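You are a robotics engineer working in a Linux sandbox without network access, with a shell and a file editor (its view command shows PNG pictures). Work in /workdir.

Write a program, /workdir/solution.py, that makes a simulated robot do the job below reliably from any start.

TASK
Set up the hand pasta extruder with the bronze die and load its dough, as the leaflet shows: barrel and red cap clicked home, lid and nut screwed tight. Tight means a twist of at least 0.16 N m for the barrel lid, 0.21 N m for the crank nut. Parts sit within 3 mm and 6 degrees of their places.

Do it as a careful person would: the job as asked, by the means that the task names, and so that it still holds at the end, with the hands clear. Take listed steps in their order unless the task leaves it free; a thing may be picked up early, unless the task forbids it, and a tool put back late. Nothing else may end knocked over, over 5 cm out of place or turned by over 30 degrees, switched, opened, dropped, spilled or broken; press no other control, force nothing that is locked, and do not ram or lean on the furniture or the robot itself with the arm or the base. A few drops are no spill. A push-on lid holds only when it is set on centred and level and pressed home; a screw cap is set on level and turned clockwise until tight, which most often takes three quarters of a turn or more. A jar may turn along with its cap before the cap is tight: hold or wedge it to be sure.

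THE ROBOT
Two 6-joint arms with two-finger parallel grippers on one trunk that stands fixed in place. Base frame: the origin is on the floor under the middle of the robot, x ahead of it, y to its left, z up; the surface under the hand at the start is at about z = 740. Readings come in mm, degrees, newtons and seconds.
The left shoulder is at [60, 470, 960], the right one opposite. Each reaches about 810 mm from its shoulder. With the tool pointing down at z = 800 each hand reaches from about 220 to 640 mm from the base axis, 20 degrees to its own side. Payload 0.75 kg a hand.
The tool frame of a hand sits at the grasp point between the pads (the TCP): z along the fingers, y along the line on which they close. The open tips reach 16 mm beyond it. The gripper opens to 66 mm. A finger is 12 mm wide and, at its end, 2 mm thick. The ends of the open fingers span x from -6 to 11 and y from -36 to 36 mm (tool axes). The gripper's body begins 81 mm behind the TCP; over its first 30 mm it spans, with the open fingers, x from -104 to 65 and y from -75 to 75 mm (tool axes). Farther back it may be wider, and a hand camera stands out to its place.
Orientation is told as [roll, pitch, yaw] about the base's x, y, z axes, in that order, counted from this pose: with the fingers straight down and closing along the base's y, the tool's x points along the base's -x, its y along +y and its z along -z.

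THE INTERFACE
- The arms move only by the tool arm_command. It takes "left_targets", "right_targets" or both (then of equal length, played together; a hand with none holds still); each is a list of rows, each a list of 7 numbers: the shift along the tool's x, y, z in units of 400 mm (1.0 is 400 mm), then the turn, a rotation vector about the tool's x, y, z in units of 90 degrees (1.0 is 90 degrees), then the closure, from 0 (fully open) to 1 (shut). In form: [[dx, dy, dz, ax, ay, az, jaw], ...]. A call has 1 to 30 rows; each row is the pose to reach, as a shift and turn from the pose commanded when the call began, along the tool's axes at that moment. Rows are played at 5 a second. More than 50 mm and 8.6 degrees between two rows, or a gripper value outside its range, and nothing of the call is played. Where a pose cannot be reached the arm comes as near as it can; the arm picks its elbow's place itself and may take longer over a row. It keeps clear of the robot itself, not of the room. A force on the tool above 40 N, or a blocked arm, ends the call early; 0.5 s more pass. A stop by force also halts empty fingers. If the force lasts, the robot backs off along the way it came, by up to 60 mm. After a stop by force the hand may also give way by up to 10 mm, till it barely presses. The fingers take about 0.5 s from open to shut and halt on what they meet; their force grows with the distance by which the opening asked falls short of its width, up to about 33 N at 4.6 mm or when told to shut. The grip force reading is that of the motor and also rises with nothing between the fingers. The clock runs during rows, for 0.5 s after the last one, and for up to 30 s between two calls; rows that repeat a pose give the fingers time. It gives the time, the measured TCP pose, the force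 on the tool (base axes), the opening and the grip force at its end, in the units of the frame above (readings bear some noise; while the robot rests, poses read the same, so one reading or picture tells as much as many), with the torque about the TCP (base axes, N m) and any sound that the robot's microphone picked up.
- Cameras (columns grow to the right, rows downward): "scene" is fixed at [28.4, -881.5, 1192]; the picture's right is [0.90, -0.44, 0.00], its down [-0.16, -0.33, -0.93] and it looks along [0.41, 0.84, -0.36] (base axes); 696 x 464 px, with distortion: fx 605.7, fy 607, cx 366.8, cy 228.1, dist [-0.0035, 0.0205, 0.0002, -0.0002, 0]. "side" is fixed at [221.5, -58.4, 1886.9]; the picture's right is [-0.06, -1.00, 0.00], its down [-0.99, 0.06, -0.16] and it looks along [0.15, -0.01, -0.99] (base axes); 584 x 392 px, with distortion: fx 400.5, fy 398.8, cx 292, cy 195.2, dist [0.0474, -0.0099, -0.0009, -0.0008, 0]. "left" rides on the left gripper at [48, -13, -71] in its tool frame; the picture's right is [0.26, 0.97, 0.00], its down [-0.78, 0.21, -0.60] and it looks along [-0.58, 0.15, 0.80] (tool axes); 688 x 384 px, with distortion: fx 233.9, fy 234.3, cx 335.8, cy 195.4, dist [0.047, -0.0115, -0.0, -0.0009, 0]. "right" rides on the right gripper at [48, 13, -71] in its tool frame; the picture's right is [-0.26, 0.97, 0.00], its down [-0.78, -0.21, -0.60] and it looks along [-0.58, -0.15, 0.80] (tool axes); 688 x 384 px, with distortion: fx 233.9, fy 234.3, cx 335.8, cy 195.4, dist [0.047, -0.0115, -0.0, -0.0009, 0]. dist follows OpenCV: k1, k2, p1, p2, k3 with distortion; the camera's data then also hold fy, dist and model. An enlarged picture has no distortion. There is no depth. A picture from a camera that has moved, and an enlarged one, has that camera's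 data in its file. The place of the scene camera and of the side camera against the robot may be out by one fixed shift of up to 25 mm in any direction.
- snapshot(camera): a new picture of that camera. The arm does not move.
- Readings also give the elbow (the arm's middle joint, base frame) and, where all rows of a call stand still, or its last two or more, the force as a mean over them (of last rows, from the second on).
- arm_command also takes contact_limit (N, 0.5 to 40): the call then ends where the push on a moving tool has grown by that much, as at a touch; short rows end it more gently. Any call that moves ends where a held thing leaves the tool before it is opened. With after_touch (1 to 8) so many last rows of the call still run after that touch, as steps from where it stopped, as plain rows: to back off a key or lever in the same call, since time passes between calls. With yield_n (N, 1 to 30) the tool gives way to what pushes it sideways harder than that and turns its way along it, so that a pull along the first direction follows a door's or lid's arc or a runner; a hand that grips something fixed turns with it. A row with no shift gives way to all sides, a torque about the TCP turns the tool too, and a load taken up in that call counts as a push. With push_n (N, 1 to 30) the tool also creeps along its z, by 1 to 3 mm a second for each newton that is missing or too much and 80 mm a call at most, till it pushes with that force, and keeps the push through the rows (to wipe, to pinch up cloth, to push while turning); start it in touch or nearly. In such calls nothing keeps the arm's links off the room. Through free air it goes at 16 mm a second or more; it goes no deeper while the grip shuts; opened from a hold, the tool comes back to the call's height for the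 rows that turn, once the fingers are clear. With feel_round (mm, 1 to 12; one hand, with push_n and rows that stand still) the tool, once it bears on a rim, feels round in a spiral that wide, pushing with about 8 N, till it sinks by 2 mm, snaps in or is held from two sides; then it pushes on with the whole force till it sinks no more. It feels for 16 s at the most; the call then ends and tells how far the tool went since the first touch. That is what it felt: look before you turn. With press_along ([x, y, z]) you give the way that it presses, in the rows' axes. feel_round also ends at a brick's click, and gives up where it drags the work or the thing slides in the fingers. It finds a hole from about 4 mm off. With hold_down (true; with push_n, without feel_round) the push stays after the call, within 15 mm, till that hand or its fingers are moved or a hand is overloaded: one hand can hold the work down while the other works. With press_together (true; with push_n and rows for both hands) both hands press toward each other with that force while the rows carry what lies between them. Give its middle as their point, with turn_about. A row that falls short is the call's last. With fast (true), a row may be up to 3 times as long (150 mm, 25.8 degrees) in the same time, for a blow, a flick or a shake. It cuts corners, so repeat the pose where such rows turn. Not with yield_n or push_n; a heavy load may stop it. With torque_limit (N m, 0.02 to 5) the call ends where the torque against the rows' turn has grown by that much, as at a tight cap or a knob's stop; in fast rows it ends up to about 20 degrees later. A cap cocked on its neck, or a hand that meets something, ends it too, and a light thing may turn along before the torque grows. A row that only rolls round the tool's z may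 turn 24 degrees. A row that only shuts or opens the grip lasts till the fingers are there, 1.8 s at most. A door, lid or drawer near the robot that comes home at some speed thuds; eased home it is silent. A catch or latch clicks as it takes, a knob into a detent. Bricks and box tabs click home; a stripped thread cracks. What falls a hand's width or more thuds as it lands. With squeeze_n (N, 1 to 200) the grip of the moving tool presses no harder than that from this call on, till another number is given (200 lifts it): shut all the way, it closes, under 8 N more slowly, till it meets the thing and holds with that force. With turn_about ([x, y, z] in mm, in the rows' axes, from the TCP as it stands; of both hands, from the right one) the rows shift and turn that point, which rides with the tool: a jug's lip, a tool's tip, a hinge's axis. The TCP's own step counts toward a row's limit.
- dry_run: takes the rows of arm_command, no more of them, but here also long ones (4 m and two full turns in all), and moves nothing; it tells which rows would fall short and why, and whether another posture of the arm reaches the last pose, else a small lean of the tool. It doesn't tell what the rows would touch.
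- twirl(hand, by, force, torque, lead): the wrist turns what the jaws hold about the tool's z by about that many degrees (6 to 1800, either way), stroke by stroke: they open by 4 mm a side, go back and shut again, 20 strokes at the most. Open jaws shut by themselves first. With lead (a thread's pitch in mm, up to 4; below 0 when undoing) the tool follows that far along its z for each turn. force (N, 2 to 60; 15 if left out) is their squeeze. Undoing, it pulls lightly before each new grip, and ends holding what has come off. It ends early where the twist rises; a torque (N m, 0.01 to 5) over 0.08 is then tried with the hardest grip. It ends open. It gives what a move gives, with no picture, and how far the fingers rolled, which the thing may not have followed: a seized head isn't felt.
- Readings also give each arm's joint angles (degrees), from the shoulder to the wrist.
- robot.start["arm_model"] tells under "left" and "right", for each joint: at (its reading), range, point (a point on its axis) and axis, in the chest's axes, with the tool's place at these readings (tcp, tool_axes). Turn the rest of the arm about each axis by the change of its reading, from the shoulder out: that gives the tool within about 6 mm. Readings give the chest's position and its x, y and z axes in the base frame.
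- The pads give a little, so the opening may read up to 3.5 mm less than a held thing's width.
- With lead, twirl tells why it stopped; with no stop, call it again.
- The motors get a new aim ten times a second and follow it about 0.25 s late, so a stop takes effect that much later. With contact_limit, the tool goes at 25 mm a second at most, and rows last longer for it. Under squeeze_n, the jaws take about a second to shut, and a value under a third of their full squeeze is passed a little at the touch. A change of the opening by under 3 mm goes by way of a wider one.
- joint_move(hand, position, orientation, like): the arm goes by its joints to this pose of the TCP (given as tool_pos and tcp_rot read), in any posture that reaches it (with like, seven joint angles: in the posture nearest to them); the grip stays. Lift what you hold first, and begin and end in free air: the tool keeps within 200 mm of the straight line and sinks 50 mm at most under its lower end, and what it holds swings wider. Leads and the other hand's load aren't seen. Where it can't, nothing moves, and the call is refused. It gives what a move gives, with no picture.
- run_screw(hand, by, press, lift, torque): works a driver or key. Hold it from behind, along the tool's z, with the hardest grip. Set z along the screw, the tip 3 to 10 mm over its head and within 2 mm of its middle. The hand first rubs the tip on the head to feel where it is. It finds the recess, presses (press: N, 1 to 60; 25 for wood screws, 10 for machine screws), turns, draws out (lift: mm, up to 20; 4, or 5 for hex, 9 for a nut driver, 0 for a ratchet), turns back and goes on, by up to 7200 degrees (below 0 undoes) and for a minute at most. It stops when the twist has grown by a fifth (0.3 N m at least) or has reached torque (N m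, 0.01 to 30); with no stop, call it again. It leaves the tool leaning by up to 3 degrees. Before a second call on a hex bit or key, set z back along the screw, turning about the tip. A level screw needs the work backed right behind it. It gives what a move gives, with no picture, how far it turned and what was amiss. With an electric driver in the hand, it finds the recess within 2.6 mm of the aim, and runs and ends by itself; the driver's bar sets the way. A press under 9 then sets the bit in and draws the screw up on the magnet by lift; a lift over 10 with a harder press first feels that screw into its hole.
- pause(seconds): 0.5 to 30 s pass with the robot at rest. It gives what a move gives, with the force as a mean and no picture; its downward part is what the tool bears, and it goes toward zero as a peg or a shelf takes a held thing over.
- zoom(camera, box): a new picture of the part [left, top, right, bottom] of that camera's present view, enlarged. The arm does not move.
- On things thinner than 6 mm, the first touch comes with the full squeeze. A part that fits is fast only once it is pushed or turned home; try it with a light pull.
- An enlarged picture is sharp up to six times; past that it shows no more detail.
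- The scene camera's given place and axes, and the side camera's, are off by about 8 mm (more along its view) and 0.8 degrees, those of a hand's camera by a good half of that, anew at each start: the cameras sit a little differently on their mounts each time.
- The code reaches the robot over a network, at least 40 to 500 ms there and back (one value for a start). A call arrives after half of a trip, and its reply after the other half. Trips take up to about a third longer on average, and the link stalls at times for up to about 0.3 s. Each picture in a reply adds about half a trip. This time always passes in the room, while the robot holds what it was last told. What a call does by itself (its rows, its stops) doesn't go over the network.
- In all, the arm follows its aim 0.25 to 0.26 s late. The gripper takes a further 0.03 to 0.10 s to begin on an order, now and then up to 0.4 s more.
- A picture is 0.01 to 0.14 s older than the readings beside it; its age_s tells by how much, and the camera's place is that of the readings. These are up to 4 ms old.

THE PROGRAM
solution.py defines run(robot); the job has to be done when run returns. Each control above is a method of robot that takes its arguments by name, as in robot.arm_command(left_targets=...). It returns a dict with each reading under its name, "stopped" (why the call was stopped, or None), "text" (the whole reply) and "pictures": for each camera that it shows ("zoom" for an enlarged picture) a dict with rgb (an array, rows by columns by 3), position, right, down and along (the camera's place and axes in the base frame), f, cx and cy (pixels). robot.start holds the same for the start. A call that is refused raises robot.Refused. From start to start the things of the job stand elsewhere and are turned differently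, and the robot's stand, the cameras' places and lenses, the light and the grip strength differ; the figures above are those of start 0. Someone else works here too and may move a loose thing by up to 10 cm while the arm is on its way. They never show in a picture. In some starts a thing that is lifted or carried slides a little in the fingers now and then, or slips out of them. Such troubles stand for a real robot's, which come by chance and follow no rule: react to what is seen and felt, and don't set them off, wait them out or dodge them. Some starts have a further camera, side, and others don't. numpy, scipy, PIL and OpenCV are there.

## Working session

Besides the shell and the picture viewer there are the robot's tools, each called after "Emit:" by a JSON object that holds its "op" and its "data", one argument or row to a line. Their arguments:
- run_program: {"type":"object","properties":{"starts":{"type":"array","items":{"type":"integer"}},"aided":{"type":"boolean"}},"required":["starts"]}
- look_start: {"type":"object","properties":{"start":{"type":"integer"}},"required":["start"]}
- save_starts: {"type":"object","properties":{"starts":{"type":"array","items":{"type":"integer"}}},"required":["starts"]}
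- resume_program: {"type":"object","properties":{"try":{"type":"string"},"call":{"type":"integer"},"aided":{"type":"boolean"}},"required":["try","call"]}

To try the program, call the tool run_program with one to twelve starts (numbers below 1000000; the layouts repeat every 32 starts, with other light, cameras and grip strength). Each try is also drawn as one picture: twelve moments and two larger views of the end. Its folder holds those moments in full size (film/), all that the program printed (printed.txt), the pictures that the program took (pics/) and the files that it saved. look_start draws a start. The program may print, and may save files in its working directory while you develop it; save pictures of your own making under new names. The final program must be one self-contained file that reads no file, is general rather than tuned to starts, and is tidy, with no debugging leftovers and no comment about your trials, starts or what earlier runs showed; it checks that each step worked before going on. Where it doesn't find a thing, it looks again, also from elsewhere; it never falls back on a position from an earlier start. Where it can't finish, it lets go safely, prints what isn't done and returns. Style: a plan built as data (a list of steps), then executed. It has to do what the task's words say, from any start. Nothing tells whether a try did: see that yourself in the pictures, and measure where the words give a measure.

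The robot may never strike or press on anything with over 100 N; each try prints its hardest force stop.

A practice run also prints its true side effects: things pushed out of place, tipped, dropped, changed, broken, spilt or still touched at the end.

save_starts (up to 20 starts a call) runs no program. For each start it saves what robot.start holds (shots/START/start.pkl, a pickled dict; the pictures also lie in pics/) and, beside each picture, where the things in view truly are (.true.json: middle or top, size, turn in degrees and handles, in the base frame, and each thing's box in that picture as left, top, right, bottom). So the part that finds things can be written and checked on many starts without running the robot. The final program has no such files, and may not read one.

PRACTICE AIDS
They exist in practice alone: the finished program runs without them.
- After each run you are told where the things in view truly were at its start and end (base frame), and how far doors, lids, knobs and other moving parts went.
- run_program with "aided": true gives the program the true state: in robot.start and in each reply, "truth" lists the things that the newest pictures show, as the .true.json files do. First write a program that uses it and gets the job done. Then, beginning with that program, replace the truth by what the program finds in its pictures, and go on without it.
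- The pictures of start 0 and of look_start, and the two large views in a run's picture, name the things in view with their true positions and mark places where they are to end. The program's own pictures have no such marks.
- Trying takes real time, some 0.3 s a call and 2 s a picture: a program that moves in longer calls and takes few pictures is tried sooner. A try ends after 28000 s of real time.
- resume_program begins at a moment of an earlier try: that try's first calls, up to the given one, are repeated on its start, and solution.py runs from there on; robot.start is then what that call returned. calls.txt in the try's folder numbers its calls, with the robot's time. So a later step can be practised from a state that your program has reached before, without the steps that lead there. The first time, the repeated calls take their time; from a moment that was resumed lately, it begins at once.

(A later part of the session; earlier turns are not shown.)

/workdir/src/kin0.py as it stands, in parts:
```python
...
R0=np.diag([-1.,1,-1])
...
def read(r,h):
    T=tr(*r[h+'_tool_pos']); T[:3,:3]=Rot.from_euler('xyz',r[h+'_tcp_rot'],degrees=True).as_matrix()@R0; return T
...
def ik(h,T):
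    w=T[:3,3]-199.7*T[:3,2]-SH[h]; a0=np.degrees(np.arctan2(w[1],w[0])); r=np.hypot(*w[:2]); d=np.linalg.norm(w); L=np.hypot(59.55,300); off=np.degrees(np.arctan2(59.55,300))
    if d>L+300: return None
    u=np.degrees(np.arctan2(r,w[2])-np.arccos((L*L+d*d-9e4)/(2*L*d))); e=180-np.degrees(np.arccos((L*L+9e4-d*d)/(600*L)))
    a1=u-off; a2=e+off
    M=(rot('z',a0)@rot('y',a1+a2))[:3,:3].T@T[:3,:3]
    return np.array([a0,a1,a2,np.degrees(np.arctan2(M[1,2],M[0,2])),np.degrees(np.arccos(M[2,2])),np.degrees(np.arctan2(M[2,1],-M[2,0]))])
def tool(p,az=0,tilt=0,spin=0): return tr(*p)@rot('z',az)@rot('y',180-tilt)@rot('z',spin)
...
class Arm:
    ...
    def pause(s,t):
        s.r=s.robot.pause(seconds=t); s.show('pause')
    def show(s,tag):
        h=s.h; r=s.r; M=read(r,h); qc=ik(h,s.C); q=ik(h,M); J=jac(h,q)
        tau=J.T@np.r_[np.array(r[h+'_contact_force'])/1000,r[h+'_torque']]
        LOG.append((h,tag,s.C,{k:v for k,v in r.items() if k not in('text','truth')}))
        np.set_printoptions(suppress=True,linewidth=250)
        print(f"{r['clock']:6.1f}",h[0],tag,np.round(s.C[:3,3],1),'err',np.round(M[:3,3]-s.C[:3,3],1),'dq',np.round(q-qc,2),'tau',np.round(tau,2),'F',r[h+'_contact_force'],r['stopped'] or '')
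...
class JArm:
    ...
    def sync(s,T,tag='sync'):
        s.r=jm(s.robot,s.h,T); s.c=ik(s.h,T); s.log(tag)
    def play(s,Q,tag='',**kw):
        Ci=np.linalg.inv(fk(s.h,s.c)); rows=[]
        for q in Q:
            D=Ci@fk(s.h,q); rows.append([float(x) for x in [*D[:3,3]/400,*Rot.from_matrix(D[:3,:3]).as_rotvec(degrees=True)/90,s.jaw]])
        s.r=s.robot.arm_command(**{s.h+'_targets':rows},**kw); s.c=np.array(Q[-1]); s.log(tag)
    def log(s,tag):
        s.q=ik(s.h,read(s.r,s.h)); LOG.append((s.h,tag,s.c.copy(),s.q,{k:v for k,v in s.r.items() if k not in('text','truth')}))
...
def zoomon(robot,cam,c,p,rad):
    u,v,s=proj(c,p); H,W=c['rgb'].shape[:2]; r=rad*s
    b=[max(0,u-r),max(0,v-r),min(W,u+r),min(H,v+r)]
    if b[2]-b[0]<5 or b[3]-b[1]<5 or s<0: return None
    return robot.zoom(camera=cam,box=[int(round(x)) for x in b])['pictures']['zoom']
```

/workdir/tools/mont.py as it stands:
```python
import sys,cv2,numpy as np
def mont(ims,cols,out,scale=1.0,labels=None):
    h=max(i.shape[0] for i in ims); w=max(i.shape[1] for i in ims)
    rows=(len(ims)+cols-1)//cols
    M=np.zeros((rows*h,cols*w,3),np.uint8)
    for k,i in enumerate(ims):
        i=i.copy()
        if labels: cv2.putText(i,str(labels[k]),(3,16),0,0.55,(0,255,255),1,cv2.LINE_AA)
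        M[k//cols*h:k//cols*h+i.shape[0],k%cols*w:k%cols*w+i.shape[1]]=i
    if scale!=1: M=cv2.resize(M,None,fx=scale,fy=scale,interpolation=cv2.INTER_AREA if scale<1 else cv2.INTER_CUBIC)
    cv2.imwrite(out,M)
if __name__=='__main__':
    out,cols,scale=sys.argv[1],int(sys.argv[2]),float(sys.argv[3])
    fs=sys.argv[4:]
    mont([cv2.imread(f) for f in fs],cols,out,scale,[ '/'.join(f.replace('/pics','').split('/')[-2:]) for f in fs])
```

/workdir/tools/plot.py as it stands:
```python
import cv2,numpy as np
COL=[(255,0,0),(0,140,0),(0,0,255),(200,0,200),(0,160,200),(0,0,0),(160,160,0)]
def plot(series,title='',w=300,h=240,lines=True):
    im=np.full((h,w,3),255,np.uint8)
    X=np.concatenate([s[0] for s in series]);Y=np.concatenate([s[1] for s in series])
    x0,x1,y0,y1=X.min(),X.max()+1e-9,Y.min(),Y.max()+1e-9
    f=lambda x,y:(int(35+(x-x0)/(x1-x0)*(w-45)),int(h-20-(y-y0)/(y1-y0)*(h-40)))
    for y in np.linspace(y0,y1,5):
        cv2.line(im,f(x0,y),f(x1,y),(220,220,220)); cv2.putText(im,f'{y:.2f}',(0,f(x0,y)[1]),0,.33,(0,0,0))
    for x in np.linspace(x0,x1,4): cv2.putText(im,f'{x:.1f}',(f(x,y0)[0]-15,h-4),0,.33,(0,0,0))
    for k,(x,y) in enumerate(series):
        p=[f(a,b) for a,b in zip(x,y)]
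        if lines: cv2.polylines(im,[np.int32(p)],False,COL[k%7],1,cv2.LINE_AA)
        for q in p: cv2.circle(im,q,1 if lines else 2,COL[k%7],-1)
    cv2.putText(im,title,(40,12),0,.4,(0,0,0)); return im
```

```bash
cd /workdir
cat > src/10_geometry.py <<'EOF'
"""Assembles the hand pasta extruder as its leaflet shows.

The parts are found, and followed while they are fitted, by matching solid models of them to the
edges in the hand cameras' pictures. The extruder's stand serves as the target on which both arms
are calibrated. Lengths are in mm, angles in degrees, poses are 4 x 4 matrices in the base frame.
"""
import itertools

import cv2
import numpy as np
from scipy.spatial import ConvexHull
from scipy.spatial.transform import Rotation

TABLE = 740.0
UP = np.array([0.0, 0.0, 1.0])
norm = np.linalg.norm


class Trouble(Exception):
    """A step did not work."""


# ---------------------------------------------------------------- geometry

def shift(x=0.0, y=0.0, z=0.0):
    pose = np.eye(4)
    pose[:3, 3] = x, y, z
    return pose


def turn(axis, angle):
    """A turn about the x, y or z axis; an array of angles gives an array of poses."""
    i, j = {"x": (1, 2), "y": (2, 0), "z": (0, 1)}[axis]
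    a = np.radians(angle)
    pose = np.zeros(np.shape(a) + (4, 4)) + np.eye(4)
    pose[..., i, i] = pose[..., j, j] = np.cos(a)
    pose[..., j, i] = np.sin(a)
    pose[..., i, j] = -np.sin(a)
    return pose


def inv(pose):
    return np.linalg.inv(pose)


def carry(pose, points):
    """Points of a frame, seen from outside it."""
    points = np.asarray(points, float)
    if pose.ndim == 2:
        return points @ pose[:3, :3].T + pose[:3, 3]
    return points @ np.swapaxes(pose[..., :3, :3], -1, -2) + pose[..., None, :3, 3]


def nudged(pose, step):
    """The pose shifted by step[:3] and turned about its own origin by the vector step[3:]."""
    new = pose.copy()
    new[:3, :3] = Rotation.from_rotvec(step[3:], degrees=True).as_matrix() @ pose[:3, :3]
    new[:3, 3] += step[:3]
    return new


def gap(pose, goal):
    """The step that nudges a pose to the goal."""
    spin = Rotation.from_matrix(goal[:3, :3] @ pose[:3, :3].T).as_rotvec(degrees=True)
    return np.r_[goal[:3, 3] - pose[:3, 3], spin]


def unit(vectors):
    return vectors / (norm(vectors, axis=-1, keepdims=True) + 1e-12)


def wrap(angle, period=360.0):
    return (angle + period / 2) % period - period / 2


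def bearing(vector):
    return np.degrees(np.arctan2(vector[..., 1], vector[..., 0]))


def lean(pose):
    """The angle between a frame's z axis and the vertical."""
    return np.degrees(np.arccos(np.clip(pose[..., 2, 2], -1, 1)))


def aligning(a, b):
    """The least turn that takes direction a to direction b."""
    axis = np.cross(a, b)
    return nudged(np.eye(4), np.r_[0, 0, 0, unit(axis) * np.degrees(np.arctan2(norm(axis), np.dot(a, b)))])


def middles(length, step):
    """Evenly spread fractions of a length, about one step apart."""
    count = max(1, int(length / step + 0.43))
    return (np.arange(count) + 0.5) / count
EOF
cat > src/20_solids.py <<'EOF'
# ---------------------------------------------------------------- solids

class Solid:
    """A solid with edges. Each row of `seams` is a point, a tangent and the two faces' normals."""

    shown = True
    hides = True

    def edges(self, eye):
        """Rows of point, tangent and outward normal (zero for a crease) as seen from the eye."""
        seams = self.seams
        sight = eye - seams[:, 0]
        first, second = (sight * seams[:, 2]).sum(1) > 0, (sight * seams[:, 3]).sum(1) > 0
        outline = (first != second) & self.convex
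        keep = outline | (first & second & self.sharp)
        rows = seams[keep, :3]
        rows[:, 2] = (seams[keep, 2] + seams[keep, 3]) * outline[keep, None]
        return rows


class Lathe(Solid):
    """An anticlockwise (r, z) profile swept round the z axis, or round a rectangle of given half sides."""

    CELL = 0.25

    def __init__(self, profile, at=np.eye(4), half=(0, 0), step=1.5, crease=40):
        self.at, self.back, self.half, self.step = at, inv(at), np.array(half, float), step
        self.profile = corners = np.array(profile, float)
        sides = np.roll(corners, -1, 0) - corners
        self.normals = normals = unit(sides[:, ::-1] * [1, -1])
        seams, convex, sharp, skin = [], [], [], []
        for i, (r, z) in enumerate(corners):
            for t in middles(norm(sides[i]), 4.0):
                skin.append(self.loop(*(corners[i] + t * sides[i]), 4.0)[0])
            if r > 0:
                points, out = self.loop(r, z, step)
                before, after = normals[i - 1], normals[i]
                faces = [out * n[0] + UP * n[1] for n in (before, after)]
                seams.append(np.stack([points, np.cross(UP, out), *faces], 1))
                convex += [before[0] * after[1] > before[1] * after[0]] * len(points)
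                sharp += [before @ after < np.cos(np.radians(crease))] * len(points)
        self.seams = self.placed(np.concatenate(seams))
        self.convex, self.sharp = np.array(convex), np.array(sharp)
        self.skin = np.concatenate([carry(at, np.concatenate(skin)), self.seams[::2, 0]])
        self.flanks = np.array([[*(corners[i] + t * sides[i]), *normals[i], *unit(sides[i])]
                                for i in range(len(corners)) if normals[i, 0] > 0.2
                                for t in middles(norm(sides[i]), step)])
        self.low = np.array([-4.0, corners[:, 1].min() - 12])
        size = ((corners.max(0) + 12 - self.low) / self.CELL).astype(int)
        filled = np.zeros(size[::-1], np.uint8)
        section = np.where((corners == 0) & [True, False], -8, corners)
        cv2.fillPoly(filled, [np.int32((section - self.low) / self.CELL * 16)], 1, shift=4)
        outside, inside = (cv2.distanceTransform(m, cv2.DIST_L2, 5) for m in (1 - filled, filled))
        self.field = (outside - np.maximum(inside - 1, 0)).T * self.CELL

    def placed(self, rows):
        rows = rows @ self.at[:3, :3].T
        rows[:, 0] += self.at[:3, 3]
        return rows

    def loop(self, r, z, step):
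        """Points round the solid at one place of the profile, and their outward directions."""
        points, outs = [], []
        for k, signs in enumerate([(1, 1), (-1, 1), (-1, -1), (1, -1)]):
            corner = np.r_[self.half * signs, z]
            out = turn("z", 90 * (k + middles(r * np.pi / 2, step)))[:, :3, 0]
            points.append(corner + r * out)
            outs.append(out)
            length = 2 * self.half[k % 2]
            if length:
                side = turn("z", 90 * (k + 1))[:3]
                run = middles(length, step)[:, None] * length
                points.append(corner + r * side[:, 0] + run * side[:, 1])
                outs.append(side[:, 0] + 0 * run)
        return np.concatenate(points), np.concatenate(outs)

    def distance(self, points):
        local = carry(self.back, points)
        across = np.maximum(np.abs(local[..., :2]) - self.half, 0)
        r = (np.hypot(across[..., 0], across[..., 1]) - self.low[0]) / self.CELL + 0.5
        z = (local[..., 2] - self.low[1]) / self.CELL + 0.5
        i, j = np.minimum(r, self.field.shape[0] - 1), np.clip(z, 0, self.field.shape[1] - 1)
        return self.field[i.astype(int), j.astype(int)] + np.hypot(r - i, z - j) * self.CELL

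    def edges(self, eye):
        local = carry(self.back, eye)
        r, z, nr, nz, dr, dz = self.flanks.T
        rows = [super().edges(eye)]
        for side in (-1, 1):
            corner = np.zeros(2)
            for _ in range(2 if self.half.any() else 0):
                corner = self.half * np.sign(side * (local[:2] - corner)[::-1] * [-1, 1])
            away = local[:2] - corner
            cosine = (r - nz * (local[2] - z) / nr) / (norm(away) + 1e-9)
            out = turn("z", bearing(away) + side * np.degrees(np.arccos(np.clip(cosine, -1, 1))))[:, :3, 0]
            limb = np.stack([out * a[:, None] + UP * b[:, None] for a, b in ((r, z), (dr, dz), (nr, nz))], 1)
            limb[:, 0, :2] += corner
            rows.append(self.placed(limb[np.abs(cosine) < 1]))
        return np.concatenate(rows)


class Hull(Solid):
    """The convex hull of some points."""

    def __init__(self, corners, step=1.5):
        hull = ConvexHull(np.array(corners, float))
        self.planes = np.unique(hull.equations.round(6), axis=0)
        seams, skin = [], []
        for i, face in enumerate(hull.simplices):
            a, b, c = hull.points[face]
            skin += [a + s * (b - a) + t * (c - a) for s in middles(norm(b - a), 5.0)
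                     for t in middles(norm(c - a), 5.0) if s + t <= 1]
            for k, j in enumerate(hull.neighbors[i]):
                normals = hull.equations[[i, j], :3]
                if i < j and normals[0] @ normals[1] < 0.9999:
                    a, b = hull.points[np.delete(face, k)]
                    seams += [[a + t * (b - a), unit(b - a), *normals] for t in middles(norm(b - a), step)]
        self.seams = np.array(seams)
        self.convex = np.ones(len(seams), bool)
        self.sharp = (self.seams[:, 2] * self.seams[:, 3]).sum(1) < 0.8
        self.skin = np.concatenate([skin, self.seams[::2, 0], hull.points])

    def distance(self, points):
        return (points @ self.planes[:, :3].T + self.planes[:, 3]).max(-1)


class Flight(Lathe):
    """The rim of a screw's flight. It takes up the room of a cylinder, but hides nothing."""

    hides = False

    def __init__(self, radius, low, high, pitch, phase):
        super().__init__([(0, low), (radius, low), (radius, high), (0, high)])
        z = low + (high - low) * middles((high - low) / abs(pitch) * 2 * np.pi * radius, 1.5)
        frames = turn("z", phase + 360 * (z - low) / pitch)[:, :3]
        self.rim = np.stack([frames[..., 0] * radius + UP * z[:, None],
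                             unit(frames[..., 1] * 2 * np.pi * radius + UP * pitch), frames[..., 0]], 1)

    def edges(self, eye):
        return self.rim[(unit(eye - self.rim[:, 0]) * self.rim[:, 2]).sum(1) > -0.15]


def unseen(solid):
    """A solid that takes up room, but whose edges are not looked for."""
    solid.shown = False
    return solid


def box(x, y, z):
    return Hull(list(itertools.product(x, y, z)))


def arc(r, z, radius, start, end, count=4):
    return [(r + radius * np.cos(a), z + radius * np.sin(a)) for a in np.radians(np.linspace(start, end, count))]


def rounded_box(x, y, z, r):
    profile = [(0, z[0]), *arc(0, z[0] + r, r, -75, 0), *arc(0, z[1] - r, r, 0, 75), (0, z[1])]
    return Lathe(profile, shift(np.mean(x), np.mean(y)), (np.ptp(x) / 2 - r, np.ptp(y) / 2 - r))


def rod(a, b, r):
    a, b = np.array(a, float), np.array(b, float)
    length = norm(b - a)
    solid = Lathe([(0, 0), (r, 0), (r, length), (0, length)], shift(*a) @ aligning(UP, b - a), crease=180)
    solid.convex[:] = False
    return solid


class Shape:
    """A union of solids."""

    def __init__(self, *solids):
        self.solids = solids
        self.skin = np.concatenate([solid.skin for solid in solids])
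        self.low, self.high = self.skin.min(0), self.skin.max(0)
        self.middle = (self.low + self.high) / 2
        self.radius = norm(self.skin - self.middle, axis=1).max()

    def distance(self, points):
        return np.min([solid.distance(points) for solid in self.solids], 0)

    def edges(self, eye):
        return np.concatenate([solid.edges(eye) for solid in self.solids if solid.shown])

    def hidden(self, points, eye, margin):
        """Which of the points lie behind this shape, grown by the margin, as seen from the eye."""
        rays = unit(eye - points) + 1e-9
        hidden = np.zeros(len(points), bool)
        for solid in self.solids:
            if not solid.hides:
                continue
            bounds = np.array([solid.skin.min(0) - margin - 0.5, solid.skin.max(0) + margin + 0.5])
            cuts = (bounds[:, None] - points) / rays
            near = np.maximum(cuts.min(0).max(1), 0)
            far = np.minimum(cuts.max(0).min(1), norm(eye - points, axis=1))
            todo = np.flatnonzero((near < far) & ~hidden)
            depth = near[todo]
            while len(todo):
                room = solid.distance(points[todo] + depth[:, None] * rays[todo]) - margin
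                hidden[todo[room < 0]] = True
                depth = depth + np.maximum(room, 0.6 + 0.02 * np.minimum(depth, 50))
                going = (room >= 0) & (depth < far[todo])
                todo, depth = todo[going], depth[going]
        return hidden
EOF
cat > tools/pshapes.py <<'EOF'
# parametric shapes, for measuring only
import json,os
P0=dict(
stand=dict(x0=-80,x1=100,y0=-100,y1=112,h=12,pr=3,cx0=58,cx1=92,cy=20,ch=91,cr=3,R=33.5,z0=58,z1=88,ri=25.5,rc=27.5,zc=85.5,rl=21,zl=62,by=15,bz0=66,bz1=87,py=86,p1r=7.5,p1z=50,p2r=4,p2z=82,rx0=-72,rx1=42,ry0=52,ry1=56,rz=16),
pan=dict(a=50,b=65,r=8,h=20,f=3,w=1.2),
wire=dict(hr=8.5,hi=4.4,hh=20,L=135,kr=7.5,kz0=0,kz1=24,ax=22,bx=105,ay=-32,rr=2.6,rz=2),
die=dict(R=24.5,h=7,pr=6,ph=22,c=.6),
funnel=dict(R0=24,z0=9,R1=23.5,z1=11,R2=29.5,h=36,ri=26.5,rj=18),
auger=dict(r=7,h=150,s=5,h2=175,r3=3.5,h3=189,R=19,f0=14,f1=122,pitch=22,phase=0),
crank=dict(hr=11,hh=20,L=86,bz0=15,bz1=20,by=7,bx=95,kr=11,kz=66,kc=3,s=5.6),
pusher=dict(R=16.5,z0=4,z1=42,z2=46,Ro=20,Ri=13,t=6,zc=72,nw=8),
cap=dict(R=8.5,h=16,rt=6.3,zc=13.5),
barrel=dict(r0=24.6,z0=14,rf=31,z1=20,R=25,h=150,ri=20.5,hx=64,hR=21,hz0=28,hz1=105,hi=18,wy=12,wz0=30,wz1=60,wz2=88),
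lid=dict(R=29.5,h=18,br=12,bh=30,ri=7.8),
nut=dict(R=14,h=18,rt=11,zc=14.5),
ball=dict(R=15.3,h=14.5),
)
P={k:dict(v) for k,v in P0.items()}
if os.path.exists('/workdir/tools/params.json'):
    for k,v in json.load(open('/workdir/tools/params.json')).items(): P[k].update({a:b for a,b in v.items() if a in P[k]})
class NS:
    def __init__(s,d): s.__dict__.update(d)
def make(name,d=None):
    p=NS(d or P[name])
    if name=='stand':
        return Shape(rounded_box((p.x0,p.x1),(p.y0,p.y1),(0,p.h),p.pr),rounded_box((p.cx0,p.cx1),(-p.cy,p.cy),(6,p.ch),p.cr),
          Lathe([(p.rl,p.z0),(p.R,p.z0),(p.R,p.z1),(p.rc,p.z1),(p.ri,p.zc),(p.ri,p.zl),(p.rl,p.zl)],crease=25),box((29,60),(-p.by,p.by),(p.bz0,p.bz1)),
          Lathe([(0,p.h),(p.p1r,p.h),(p.p1r,p.p1z),(p.p2r,p.p1z),(p.p2r,p.p2z-1.5),(p.p2r-1.2,p.p2z),(0,p.p2z)],shift(0,p.py)),
          *[box((p.rx0,p.rx1),(s*p.ry0,s*p.ry1),(p.h,p.rz)) for s in (1,-1)])
    if name=='pan':
        return Shape(Lathe([(0,0),*arc(p.r-p.f,p.f,p.f,-90,0),(p.r,p.h),(p.r-p.w,p.h),*arc(p.r-p.w-2,3.5,2,0,-90),(0,1.5)],half=(p.a-p.r,p.b-p.r)))
    if name=='wire':
        pts=[(0,0,p.rz),(p.ax,p.ay,p.rz),(p.bx,p.ay,p.rz),(p.L,0,p.rz)]
        return Shape(Lathe([(p.hi,0),(p.hr,0),(p.hr,p.hh),(p.hi,p.hh)]),Lathe([(0,p.kz0),(p.kr,p.kz0),(p.kr,p.kz1-2),(p.kr-2,p.kz1),(0,p.kz1)],shift(p.L)),*[rod(a,b,p.rr) for a,b in zip(pts,pts[1:])])
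    if name=='die': return Shape(Lathe([(0,0),(p.R-p.c,0),(p.R,p.c),(p.R,p.h-p.c),(p.R-p.c,p.h),(p.pr,p.h),(p.pr,p.ph-1),(p.pr-1,p.ph),(0,p.ph)]))
    if name=='funnel': return Shape(Lathe([(21.6,0),(p.R0,0),(p.R0,p.z0),(p.R1,p.z1),(p.R2,p.h),(p.ri,p.h),(p.rj,10),(21.6,10)],crease=60))
    if name=='auger': return Shape(Lathe([(0,0),(p.r,0),(p.r,p.h),(0,p.h)]),box((-p.s,p.s),(-p.s,p.s),(p.h,p.h2)),Lathe([(0,p.h2),(p.r3,p.h2),(p.r3,p.h3-1),(p.r3-1,p.h3),(0,p.h3)]),Flight(p.R,p.f0,p.f1,p.pitch,p.phase))
    if name=='crank': return Shape(Lathe([(0,0),(p.hr,0),(p.hr,p.hh),(0,p.hh)]),box((8,p.bx),(-p.by,p.by),(p.bz0,p.bz1)),Lathe([(0,p.bz1),(p.kr-1.5,p.bz1),(p.kr,p.bz1+2),(p.kr,p.kz-p.kc),(p.kr-p.kc,p.kz),(0,p.kz)],shift(p.L)))
    if name=='pusher': return Shape(Lathe([(0,0),(p.R,0),(p.R,p.z0),(0,p.z0)]),Lathe([(0,p.z1),(p.R,p.z1),(p.R,p.z2),(0,p.z2)]),box((-15.5,15.5),(-1.5,1.5),(p.z0,p.z1)),box((-1.5,1.5),(-15.5,15.5),(p.z0,p.z1)),box((-p.t,p.t),(-p.nw,p.nw),(p.z2,54)),Lathe([(p.Ri,-p.t),(p.Ro,-p.t),(p.Ro,p.t),(p.Ri,p.t)],shift(z=p.zc)@turn('y',90)))
    if name in('cap','nut'): return Shape(Lathe([(0,0),(p.R,0),(p.R,p.zc),(p.rt,p.h),(0,p.h)],crease=30))
    if name=='barrel': return Shape(Lathe([(p.ri,0),(p.r0,0),(p.r0,p.z0),(p.rf,p.z0),(p.rf,p.z1),(p.R,p.z1),(p.R,p.h),(p.ri,p.h)]),Lathe([(0,p.hz0),(p.hR,p.hz0),(p.hR,p.hz1),(p.hi,p.hz1),(p.hi,p.hz0+3),(0,p.hz0+3)],shift(p.hx)),Hull([(x,s*p.wy,z) for s in(1,-1) for x,z in((22,p.wz0),(47,p.wz0),(22,p.wz1),(47,p.wz2))]))
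    if name=='lid': return Shape(Lathe([(26,0),(p.R,0),(p.R,p.h),(p.br,p.h),(p.br,p.bh),(p.ri,p.bh),(p.ri,13),(26,13)]))
    if name=='ball': return Shape(Lathe([(0,0)]+[(p.R*np.cos(a),p.h+p.h*np.sin(a)) for a in np.radians(np.arange(-75,76,15))]+[(0,2*p.h)]))
NAMES={'small floured pan':'pan','swing wire arm':'wire','bronze rigatoni die':'die','hopper funnel':'funnel','feed auger':'auger','extruder crank':'crank','firm dough ball':'ball','loop pusher':'pusher','post cap':'cap','extruder barrel':'barrel','barrel lid':'lid','crank nut':'nut','steel spaghetti die':'die','extruder stand':'stand'}
EOF
cat > src/30_vision.py <<'EOF'
# ---------------------------------------------------------------- fitting models to pictures

class Body:
    """Something with a pose: a part, a finger or a camera. It may ride on another body."""

    def __init__(self, shape, pose, rides=None, name=""):
        self.shape, self.rides, self.name = shape, rides, name
        self.pose = pose

    @property
    def pose(self):
        return self.rides.pose @ self.local if self.rides else self.local

    @pose.setter
    def pose(self, pose):
        self.local = inv(self.rides.pose) @ pose if self.rides else pose

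    @property
    def middle(self):
        return carry(self.pose, self.shape.middle)

    def ride(self, other):
        pose = self.pose
        self.rides = other
        self.pose = pose

    def chain(self):
        return [self] + (self.rides.chain() if self.rides else [])


class View:
    """An undistorted picture, the camera that took it and the bodies that may hide others in it."""

    def __init__(self, picture, camera, screens=()):
        self.rgb, self.camera, self.screens = picture["rgb"], camera, list(screens)
        self.f, self.centre = picture["f"], np.array([picture["cx"], picture["cy"]])
        self.size = np.array(self.rgb.shape[1::-1])
        self.blurs = {}

    def tones(self, blur):
        """The picture on a near-logarithmic scale, with its colours stressed."""
        if blur not in self.blurs:
            tones = np.log(cv2.GaussianBlur(self.rgb.astype(np.float32), (0, 0), blur) + 25)
            grey = tones.mean(2, keepdims=True)
            self.blurs[blur] = grey + 2 * (tones - grey)
        return self.blurs[blur]

    def project(self, points):
        """Pixels and depths of points."""
        local = carry(inv(self.camera.pose), points)
        depth = np.maximum(local[..., 2], 1e-3)
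        return self.centre + self.f * local[..., :2] / depth[..., None], depth

    def rays(self, pixels):
        flat = (np.asarray(pixels, float) - self.centre) / self.f
        return unit(np.concatenate([flat, np.ones_like(flat[..., :1])], -1)) @ self.camera.pose[:3, :3].T

    def shows(self, pixels, border=2):
        return ((pixels >= border) & (pixels <= self.size - 1 - border)).all(-1)

    def screened(self, points, but=None):
        """Which points lie behind one of the screens."""
        hidden = np.zeros(len(points), bool)
        eye = self.camera.pose[:3, 3]
        rays = unit(points - eye)
        for screen in self.screens:
            near = ~hidden & (norm(np.cross(rays, screen.middle - eye), axis=1) < screen.shape.radius + 2)
            if screen is not but and near.any():
                back = inv(screen.pose)
                hidden[near] = screen.shape.hidden(carry(back, points[near]), carry(back, eye), 0.4)
        return hidden


def sample(image, pixels):
    """An image's values at an (n, m, 2) array of pixels."""
    return cv2.remap(image, pixels.astype(np.float32), None, cv2.INTER_LINEAR, borderMode=cv2.BORDER_REPLICATE)


class Outline:
    """The edges of one body that one view should show."""

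    def __init__(self, view, body, most=260):
        self.view, self.body = view, body
        eye = carry(inv(body.pose), view.camera.pose[:3, 3])
        rows = body.shape.edges(eye)
        rows = rows[norm(np.cross(rows[:, 1], unit(eye - rows[:, 0])), axis=1) > 0.2]
        total = len(rows)
        rows = rows[view.shows(view.project(carry(body.pose, rows[:, 0]))[0])]
        share = len(rows) / max(total, 1)
        rows = rows[np.linspace(0, len(rows) - 1, min(len(rows), most)).astype(int)]
        rows = rows[~body.shape.hidden(rows[:, 0], eye, -0.15)]
        self.rows = rows[~view.screened(carry(body.pose, rows[:, 0]), body)]
        self.share = share * len(self.rows) / max(len(rows), 1)

    def project(self):
        pose = self.body.pose
        self.points = carry(pose, self.rows[:, 0])
        self.pixels, self.depth = self.view.project(self.points)
        self.along = unit(self.view.project(self.points + 0.05 * self.rows[:, 1] @ pose[:3, :3].T)[0] - self.pixels)
        self.across = self.along[:, ::-1] * [1, -1]
        self.scale = self.view.f / np.median(self.depth)

    def search(self, reach):
        """Looks across each edge, up to `reach` mm away, for steps in the picture."""
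        self.project()
        span = max(reach * self.scale, 2.5)
        stride = max(span / 16, 0.5)
        blur = 0.8 if stride < 1.2 else 1.6 if stride < 2.5 else 3.0
        offsets = np.arange(-np.ceil(span / stride) - 2, np.ceil(span / stride) + 3) * stride
        grid = self.pixels[:, None] + offsets[:, None] * self.across[:, None]
        tones = sum(sample(self.view.tones(blur), grid + 1.5 * blur * k * self.along[:, None]) for k in (-1, 0, 1))
        slope = norm(tones[:, 2:] - tones[:, :-2], axis=2) * blur / (6 * stride)
        before, here, after = slope[:, :-2], slope[:, 1:-1], slope[:, 2:]
        peak = (here >= before) & (here > after)
        fraction = 0.5 * (before - after) / np.minimum(before - 2 * here + after, -1e-9)
        self.found = (offsets[2:-2] + stride * fraction * peak) + (self.pixels * self.across).sum(1)[:, None]
        self.strength = peak * here ** 2 / (here ** 2 + 0.025 ** 2) * np.sqrt(here / (here.max(1, keepdims=True) + 1e-9))
        self.normal = self.across

    def misfit(self, spread):
        """For each edge point: how far off the picture's edge lies, in pixels, and how much that counts."""
        self.project()
        off = self.found - (self.pixels * self.normal).sum(1)[:, None]
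        weights = self.strength * np.exp(-0.5 * (off / max(spread * self.scale, 0.8)) ** 2)
        total = weights.sum(1)
        return (weights * off).sum(1) / (total + 1e-9), total / (total + 0.15)

    def slopes(self, about):
        """How the edges move across themselves in the picture as the body is nudged about a point."""
        axes = self.view.camera.pose[:3, :3]
        inward = -((self.pixels - self.view.centre) * self.normal).sum(1)
        push = np.c_[self.view.f * self.normal, inward] / self.depth[:, None] @ axes.T
        return np.c_[push, np.radians(np.cross(self.points - about, push))]

    def support(self, spread=0.4):
        """The share of the edges that the picture confirms."""
        if len(self.rows) < 4:
            return 0.0
        self.search(3 * spread)
        off = self.found - (self.pixels * self.normal).sum(1)[:, None]
        return float((self.strength * (np.abs(off) < max(1.5 * spread * self.scale, 1.2))).max(1).mean())


def loose(across, up=None, tip=0.01, spin=0.01):
    """The covariance of a pose that may be off by so many mm and degrees."""
    return np.diag(np.square([across, across, across if up is None else up, tip, tip, spin]))


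def fit(pairs, free, reaches=(6, 3, 1.5, 0.8), most=260):
    """Moves the free bodies until their models' edges lie on those in the pictures.

    `pairs` lists (view, body); `free` maps each body or camera that may move to the covariance of
    its present pose. Returns the covariance of each new pose.
    """
    bodies = list(free)
    slots = {body: slice(6 * k, 6 * k + 6) for k, body in enumerate(bodies)}
    starts = {body: body.local for body in bodies}
    prior = np.zeros((6 * len(bodies),) * 2)
    for body in bodies:
        prior[slots[body], slots[body]] = inv(free[body])
    matrix = prior
    for reach in reaches:
        outlines = [line for line in (Outline(view, body, most) for view, body in pairs) if len(line.rows) > 3]
        for line in outlines:
            line.search(reach)
        for spread in reach * np.array([0.55, 0.45, 0.35, 0.25]):
            matrix = prior.copy()
            pull = prior @ np.concatenate([gap(b.pose, b.pose @ inv(b.local) @ starts[b]) for b in bodies])
            for line in outlines:
                off, weight = line.misfit(spread)
                rows = np.zeros((len(off), len(prior)))
                for sign, chain in ((1, line.body.chain()), (-1, line.view.camera.chain())):
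                    for body in chain:
                        if body in slots:
                            rows[:, slots[body]] += sign * line.slopes(body.pose[:3, 3])
                noise = np.hypot(0.4, max(0.12, 0.5 * spread) * line.scale)
                weight = weight * min(1, 40 / len(off)) / noise ** 2
                matrix += rows.T @ (rows * weight[:, None])
                pull += rows.T @ (off * weight)
            step = np.linalg.solve(matrix, pull)
            for body in bodies:
                body.pose = nudged(body.pose, step[slots[body]])
    spread = inv(matrix)
    return {body: spread[slots[body], slots[body]] for body in bodies}
EOF
cat > tools/lib.py <<'EOF'
import glob,sys,pickle,json,time,os
sys.path.insert(0,'/workdir/tools')
for _f in sorted(glob.glob('/workdir/src/[0-9][0-9]_*.py')):
    exec(compile(open(_f).read(),_f,'exec'))
from mont import mont
from plot import plot
np.set_printoptions(suppress=True,linewidth=220,precision=2)
def campose(p):
    T=np.eye(4); R=np.c_[p['right'],p['down'],p['along']]; u,_,v=np.linalg.svd(R); T[:3,:3]=u@v; T[:3,3]=p['position']; return T
def overlay(view,bodies,k=1,crop=None,most=900,col=None):
    im=cv2.resize(np.ascontiguousarray(view.rgb[:,:,::-1]),None,fx=k,fy=k,interpolation=cv2.INTER_CUBIC); allp=[]
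    for i,b in enumerate(bodies):
        o=Outline(view,b,most)
        if len(o.rows)<1: continue
        o.project(); allp.append(o.pixels)
        for p in (o.pixels+.5)*k-.5: cv2.circle(im,tuple(int(x) for x in np.round(p*16)),8,col or [(0,255,0),(255,0,255),(0,255,255),(255,255,0),(0,0,255)][i%5],-1,cv2.LINE_AA,4)
    if crop and allp:
        p=allp[0]*k; c=(p.min(0)+p.max(0))/2; r=np.ptp(p,axis=0).max()/2*1.12+4; s=crop/(2*r)
        im=cv2.warpAffine(im,np.array([[s,0,crop/2-s*c[0]],[0,s,crop/2-s*c[1]]]),(crop,crop),flags=cv2.INTER_AREA)
    return im
EOF
cat > tools/meas1.py <<'EOF'
exec(open('/workdir/tools/lib.py').read()); exec(open('/workdir/tools/pshapes.py').read())
SH={n:make(n) for n in P}
def truepose(t):
    n=NAMES[t['name']]; s=SH[n]
    R=turn('z',t['yaw']+(90 if n=='stand' else 0))
    if n=='crank': R=R@turn('x',90)
    mid=s.middle.copy()
    if n=='stand': mid[:2]=10,6
    T=shift(*t['centre'])@R@shift(*-mid)
    T[2,3]=740+(11 if n=='crank' else 0)
    return T
def load(d):
    truth,Pc=pickle.load(open(d+'/parts.pkl','rb'))
    B=[Body(SH[NAMES[t['name']]],truepose(t),name=t['name']) for t in truth if t['name'] in NAMES and (t['tilt']==0 or 'crank' in t['name'])]
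    out=[]
    for cam in('scene','side'):
        c=Pc[cam,'all']; K=np.array([[c['f'],0,c['cx']],[0,c['fy'],c['cy']],[0,0,1]]); K2=K.copy(); K2[1,1]=c['f']
        C=Body(None,campose(c)); full=View(dict(c,rgb=cv2.undistort(c['rgb'],K,np.array(c['dist'],float),None,K2)),C,B)
        Z={k[1]:View(p,C,B) for k,p in Pc.items() if k[0]==cam and k[1] not in('all','full') and p is not None}
        out.append((cam,C,full,Z))
    return B,out
if __name__=='__main__':
    ims=[]; cams={}
    for d in sorted(glob.glob('runs/00[67]_*')):
        B,out=load(d)
        for cam,C,full,Z in out:
            t=time.time()
            L=[Outline(full,b,60) for b in B]; L=[l for l in L if len(l.rows)>3]; [l.project() for l in L]
            px=np.concatenate([l.pixels for l in L]); n=np.concatenate([l.across for l in L]); T=full.tones(1.6)
            offs=np.array(list(itertools.product(range(-36,37,2),repeat=2)))
            g=px[None]+offs[:,None]; sc=np.minimum(norm(sample(T,g+n)-sample(T,g-n),axis=2),.3).mean(1); o=offs[sc.argmax()]
            C.pose=C.pose@turn('y',-np.degrees(o[0]/full.f))@turn('x',np.degrees(o[1]/full.f))
            fit([(full,b) for b in B],{C:loose(20,20,1,1)},(20,12,6,3))
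            cams[d,cam]=C.pose
            print(d,cam,o,time.time()-t,np.array([Outline(full,b).support() for b in B]))
            ims.append(overlay(full,B,most=100))
    pickle.dump(cams,open('tools/cams.pkl','wb'))
    mont(ims[2:8],3,'view/a.png',.9)
EOF
python3 tools/meas1.py
```

```text
runs/006_start15 scene [-12  -6] 0.5228641033172607 [0.84 0.75 0.88 0.51 0.72 0.72 0.81 0.93 0.77 0.85 0.47 0.93 0.94 0.9 ]
runs/006_start15 side [2 8] 0.4763185977935791 [0.72 0.72 0.91 0.72 0.55 0.62 0.99 0.99 0.73 0.9  0.69 0.7  0.8  0.93]
runs/006_start2 scene [-12 -20] 0.5654876232147217 [0.55 0.17 0.54 0.44 0.63 0.67 0.22 0.89 0.3  0.   0.76 0.89 0.94 0.62 0.45]
runs/006_start2 side [-4  2] 0.5187909603118896 [0.99 0.75 0.94 0.68 0.59 0.64 0.99 0.99 0.9  0.9  0.68 0.67 0.89 0.91 0.8 ]
runs/007_start11 scene [16 -4] 0.46719884872436523 [0.71 0.8  0.91 0.88 0.5  0.72 0.69 0.74 0.74 0.79 0.92 0.71]
runs/007_start11 side [-2 -8] 0.38036656379699707 [0.86 0.89 0.91 0.79 0.57 0.83 0.99 0.84 0.91 0.82 0.68 0.85]
runs/007_start17 scene [-4 -4] 0.4045228958129883 [0.84 0.79 0.91 0.8  0.55 0.52 0.83 0.67 0.72 0.75 0.89 0.89 0.74]
runs/007_start17 side [4 0] 0.420989990234375 [0.89 0.88 0.92 0.73 0.51 0.78 0.99 0.71 0.92 0.71 0.78 0.89 0.96]
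runs/007_start4 scene [ -6 -16] 0.3430185317993164 [0.75 0.88 0.74 0.88 0.56 0.66 0.97 0.91 0.59 0.76 0.77 0.93 0.86 0.6 ]
runs/007_start4 side [-8  2] 0.4780559539794922 [0.86 0.9  0.94 0.81 0.55 0.73 0.99 0.99 0.73 0.85 0.76 0.67 0.88 0.95]
runs/007_start6 scene [-4 -4] 0.49228787422180176 [0.6  0.19 0.92 0.9  0.61 0.73 0.21 0.96 0.9  0.19 0.91 0.91 0.87]
runs/007_start6 side [-2  0] 0.3664844036102295 [0.98 0.92 0.9  0.73 0.52 0.92 0.99 1.   0.8  0.96 0.68 0.89 0.95]
```

View /workdir/view/a.png

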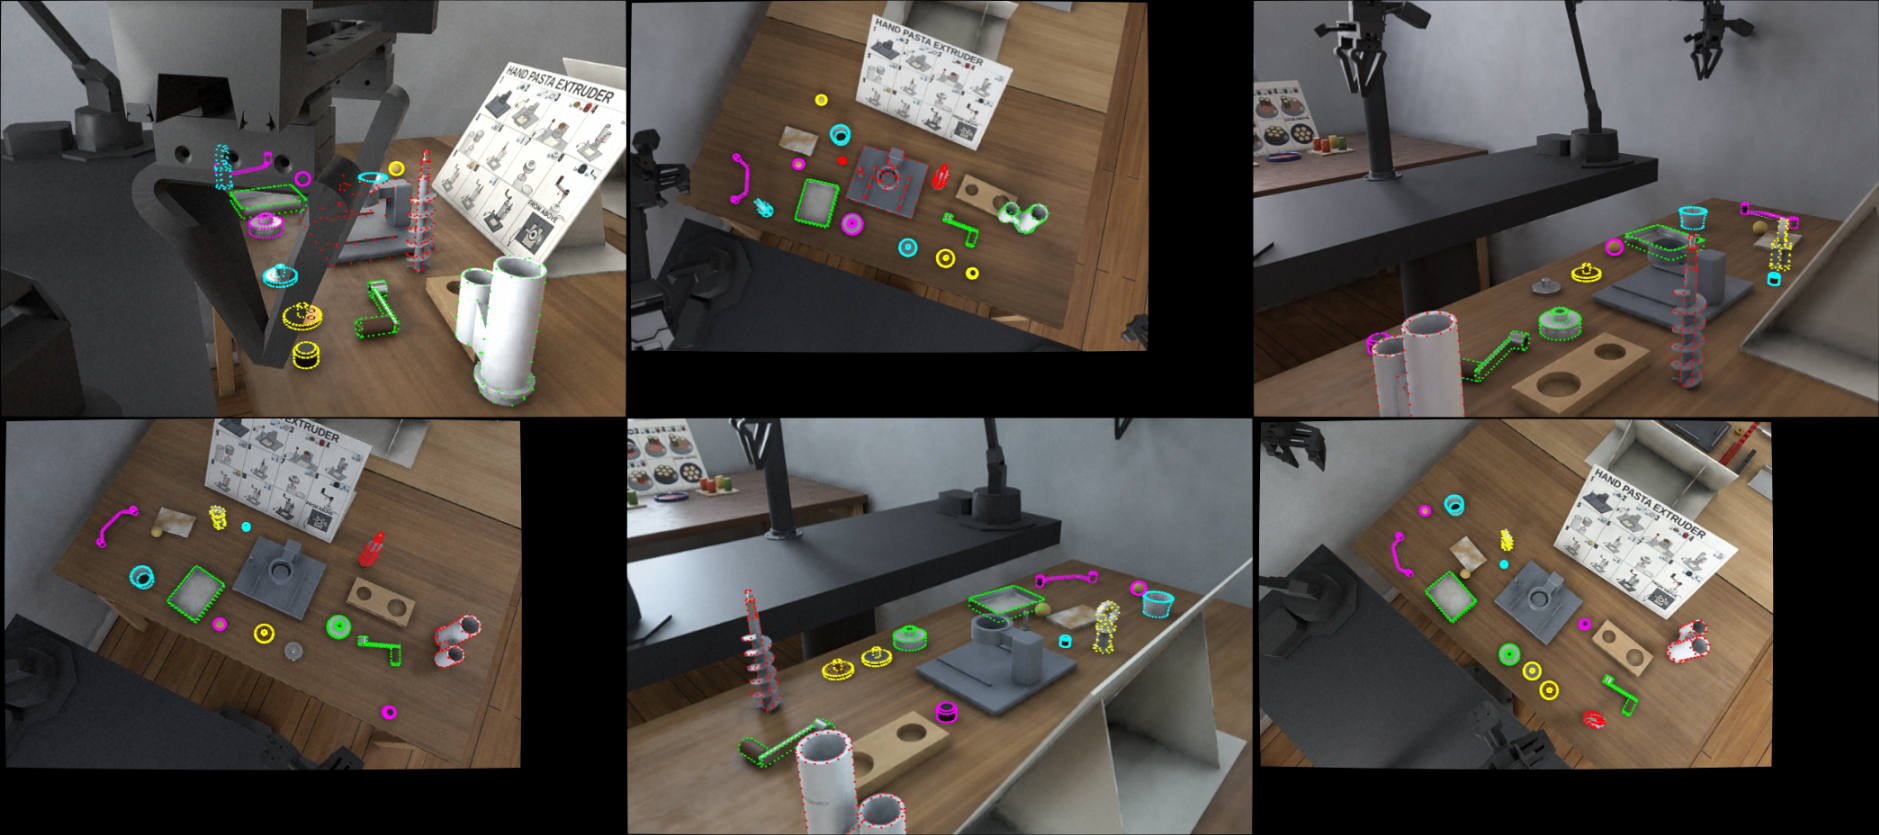

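```bash
cd /workdir && cat src/kin0.py > solution.py; cat >> solution.py <<'EOF'
def run(robot):
    A={h:JArm(robot,h) for h in('left','right')}
    st=[t for t in robot.start['truth'] if t['name']=='extruder stand'][0]; c=np.array(st['centre'])
    rng=np.random.default_rng(0); D=[]; FI=[]; G=[]; S=[]
    park={'left':tool([300,520,1050],10,0),'right':tool([300,-470,1080],0,0)}
    for h in A: A[h].sync(park[h])
    for cam in('scene','side'): S.append((cam,zoomon(robot,cam,robot.start['pictures'][cam],c,125)))
    def Z(h,b): return robot.zoom(camera=h,box=b)['pictures']['zoom']
    for h,a in A.items():
        p0=robot.start['pictures'][h]; Tc=np.eye(4); Tc[:3]=np.c_[p0['right'],p0['down'],p0['along'],p0['position']]; X=np.linalg.inv(read(robot.start,h))@Tc
        n=0
        while n<26:
            p=np.array([rng.uniform(250,560),c[1]+rng.uniform(-60,330)*(1 if h=='left' else -1),rng.uniform(975,1100)])
            az=np.degrees(np.arctan2(p[1]-SH[h][1],p[0]-60))
            T=tool(p,az+rng.uniform(-60,60),rng.uniform(-25,55),rng.uniform(-40,40)); q=ik(h,T)
            if q is None or q[2]<25 or not 15<q[4]<120 or abs(q[3])>80 or abs(q[5])>130: continue
            C=T@X; l=(np.linalg.inv(C)@np.r_[c,1])[:3]
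            if l[2]<50: continue
            u,v=p0['cx']+p0['f']*l[0]/l[2],p0['cy']+p0['f']*l[1]/l[2]; r=p0['f']*130/l[2]
            if not(150<u<540 and 25<v<110): continue
            try: a.sync(T)
            except robot.Refused as e: print(e); continue
            n+=1; r_=robot.pause(seconds=.5)
            D.append((h,a.c,{k:v for k,v in r_.items() if k not in('text','truth')},Z(h,[int(max(0,u-r)),int(max(0,v-r)),int(min(688,u+r)),int(v+r)])))
        a.sync(tool([430,c[1]+(100 if h=='left' else -100),1000],-25 if h=='left' else 25,45))
        for jaw in(0,.35,.7,1):
            a.jaw=jaw; a.play([a.c]*3)
            FI.append((h,a.r[h+'_gripper_width'],read(a.r,h),Z(h,[0,0,688,384]),Z(h,[235,100,455,220])))
        a.jaw=0; a.play([a.c]*3)
        a.sync(park[h])
    A['left'].sync(tool([350,230,1000],-90,70))
    for sp in(0,90,180,-45):
        A['right'].sync(tool([350,-130,980],sp,0)); r=robot.pause(seconds=.5)
        G.append((read(r,'right'),Z('left',[150,60,550,290]),zoomon(robot,'scene',robot.start['pictures']['scene'],[350,-130,1080],150)))
    pickle.dump((st,D,FI,G,S),open('cal.pkl','wb'))
    for b in ([-20,-20,100,100],[600,300,720,400],[0.5,0.5,100.2,50.7]):
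        try: p=Z('left',b); print(b,p['f'],p['cx'],p['cy'])
        except Exception as e: print(b,e)
EOF
```

```text
(no output)
```

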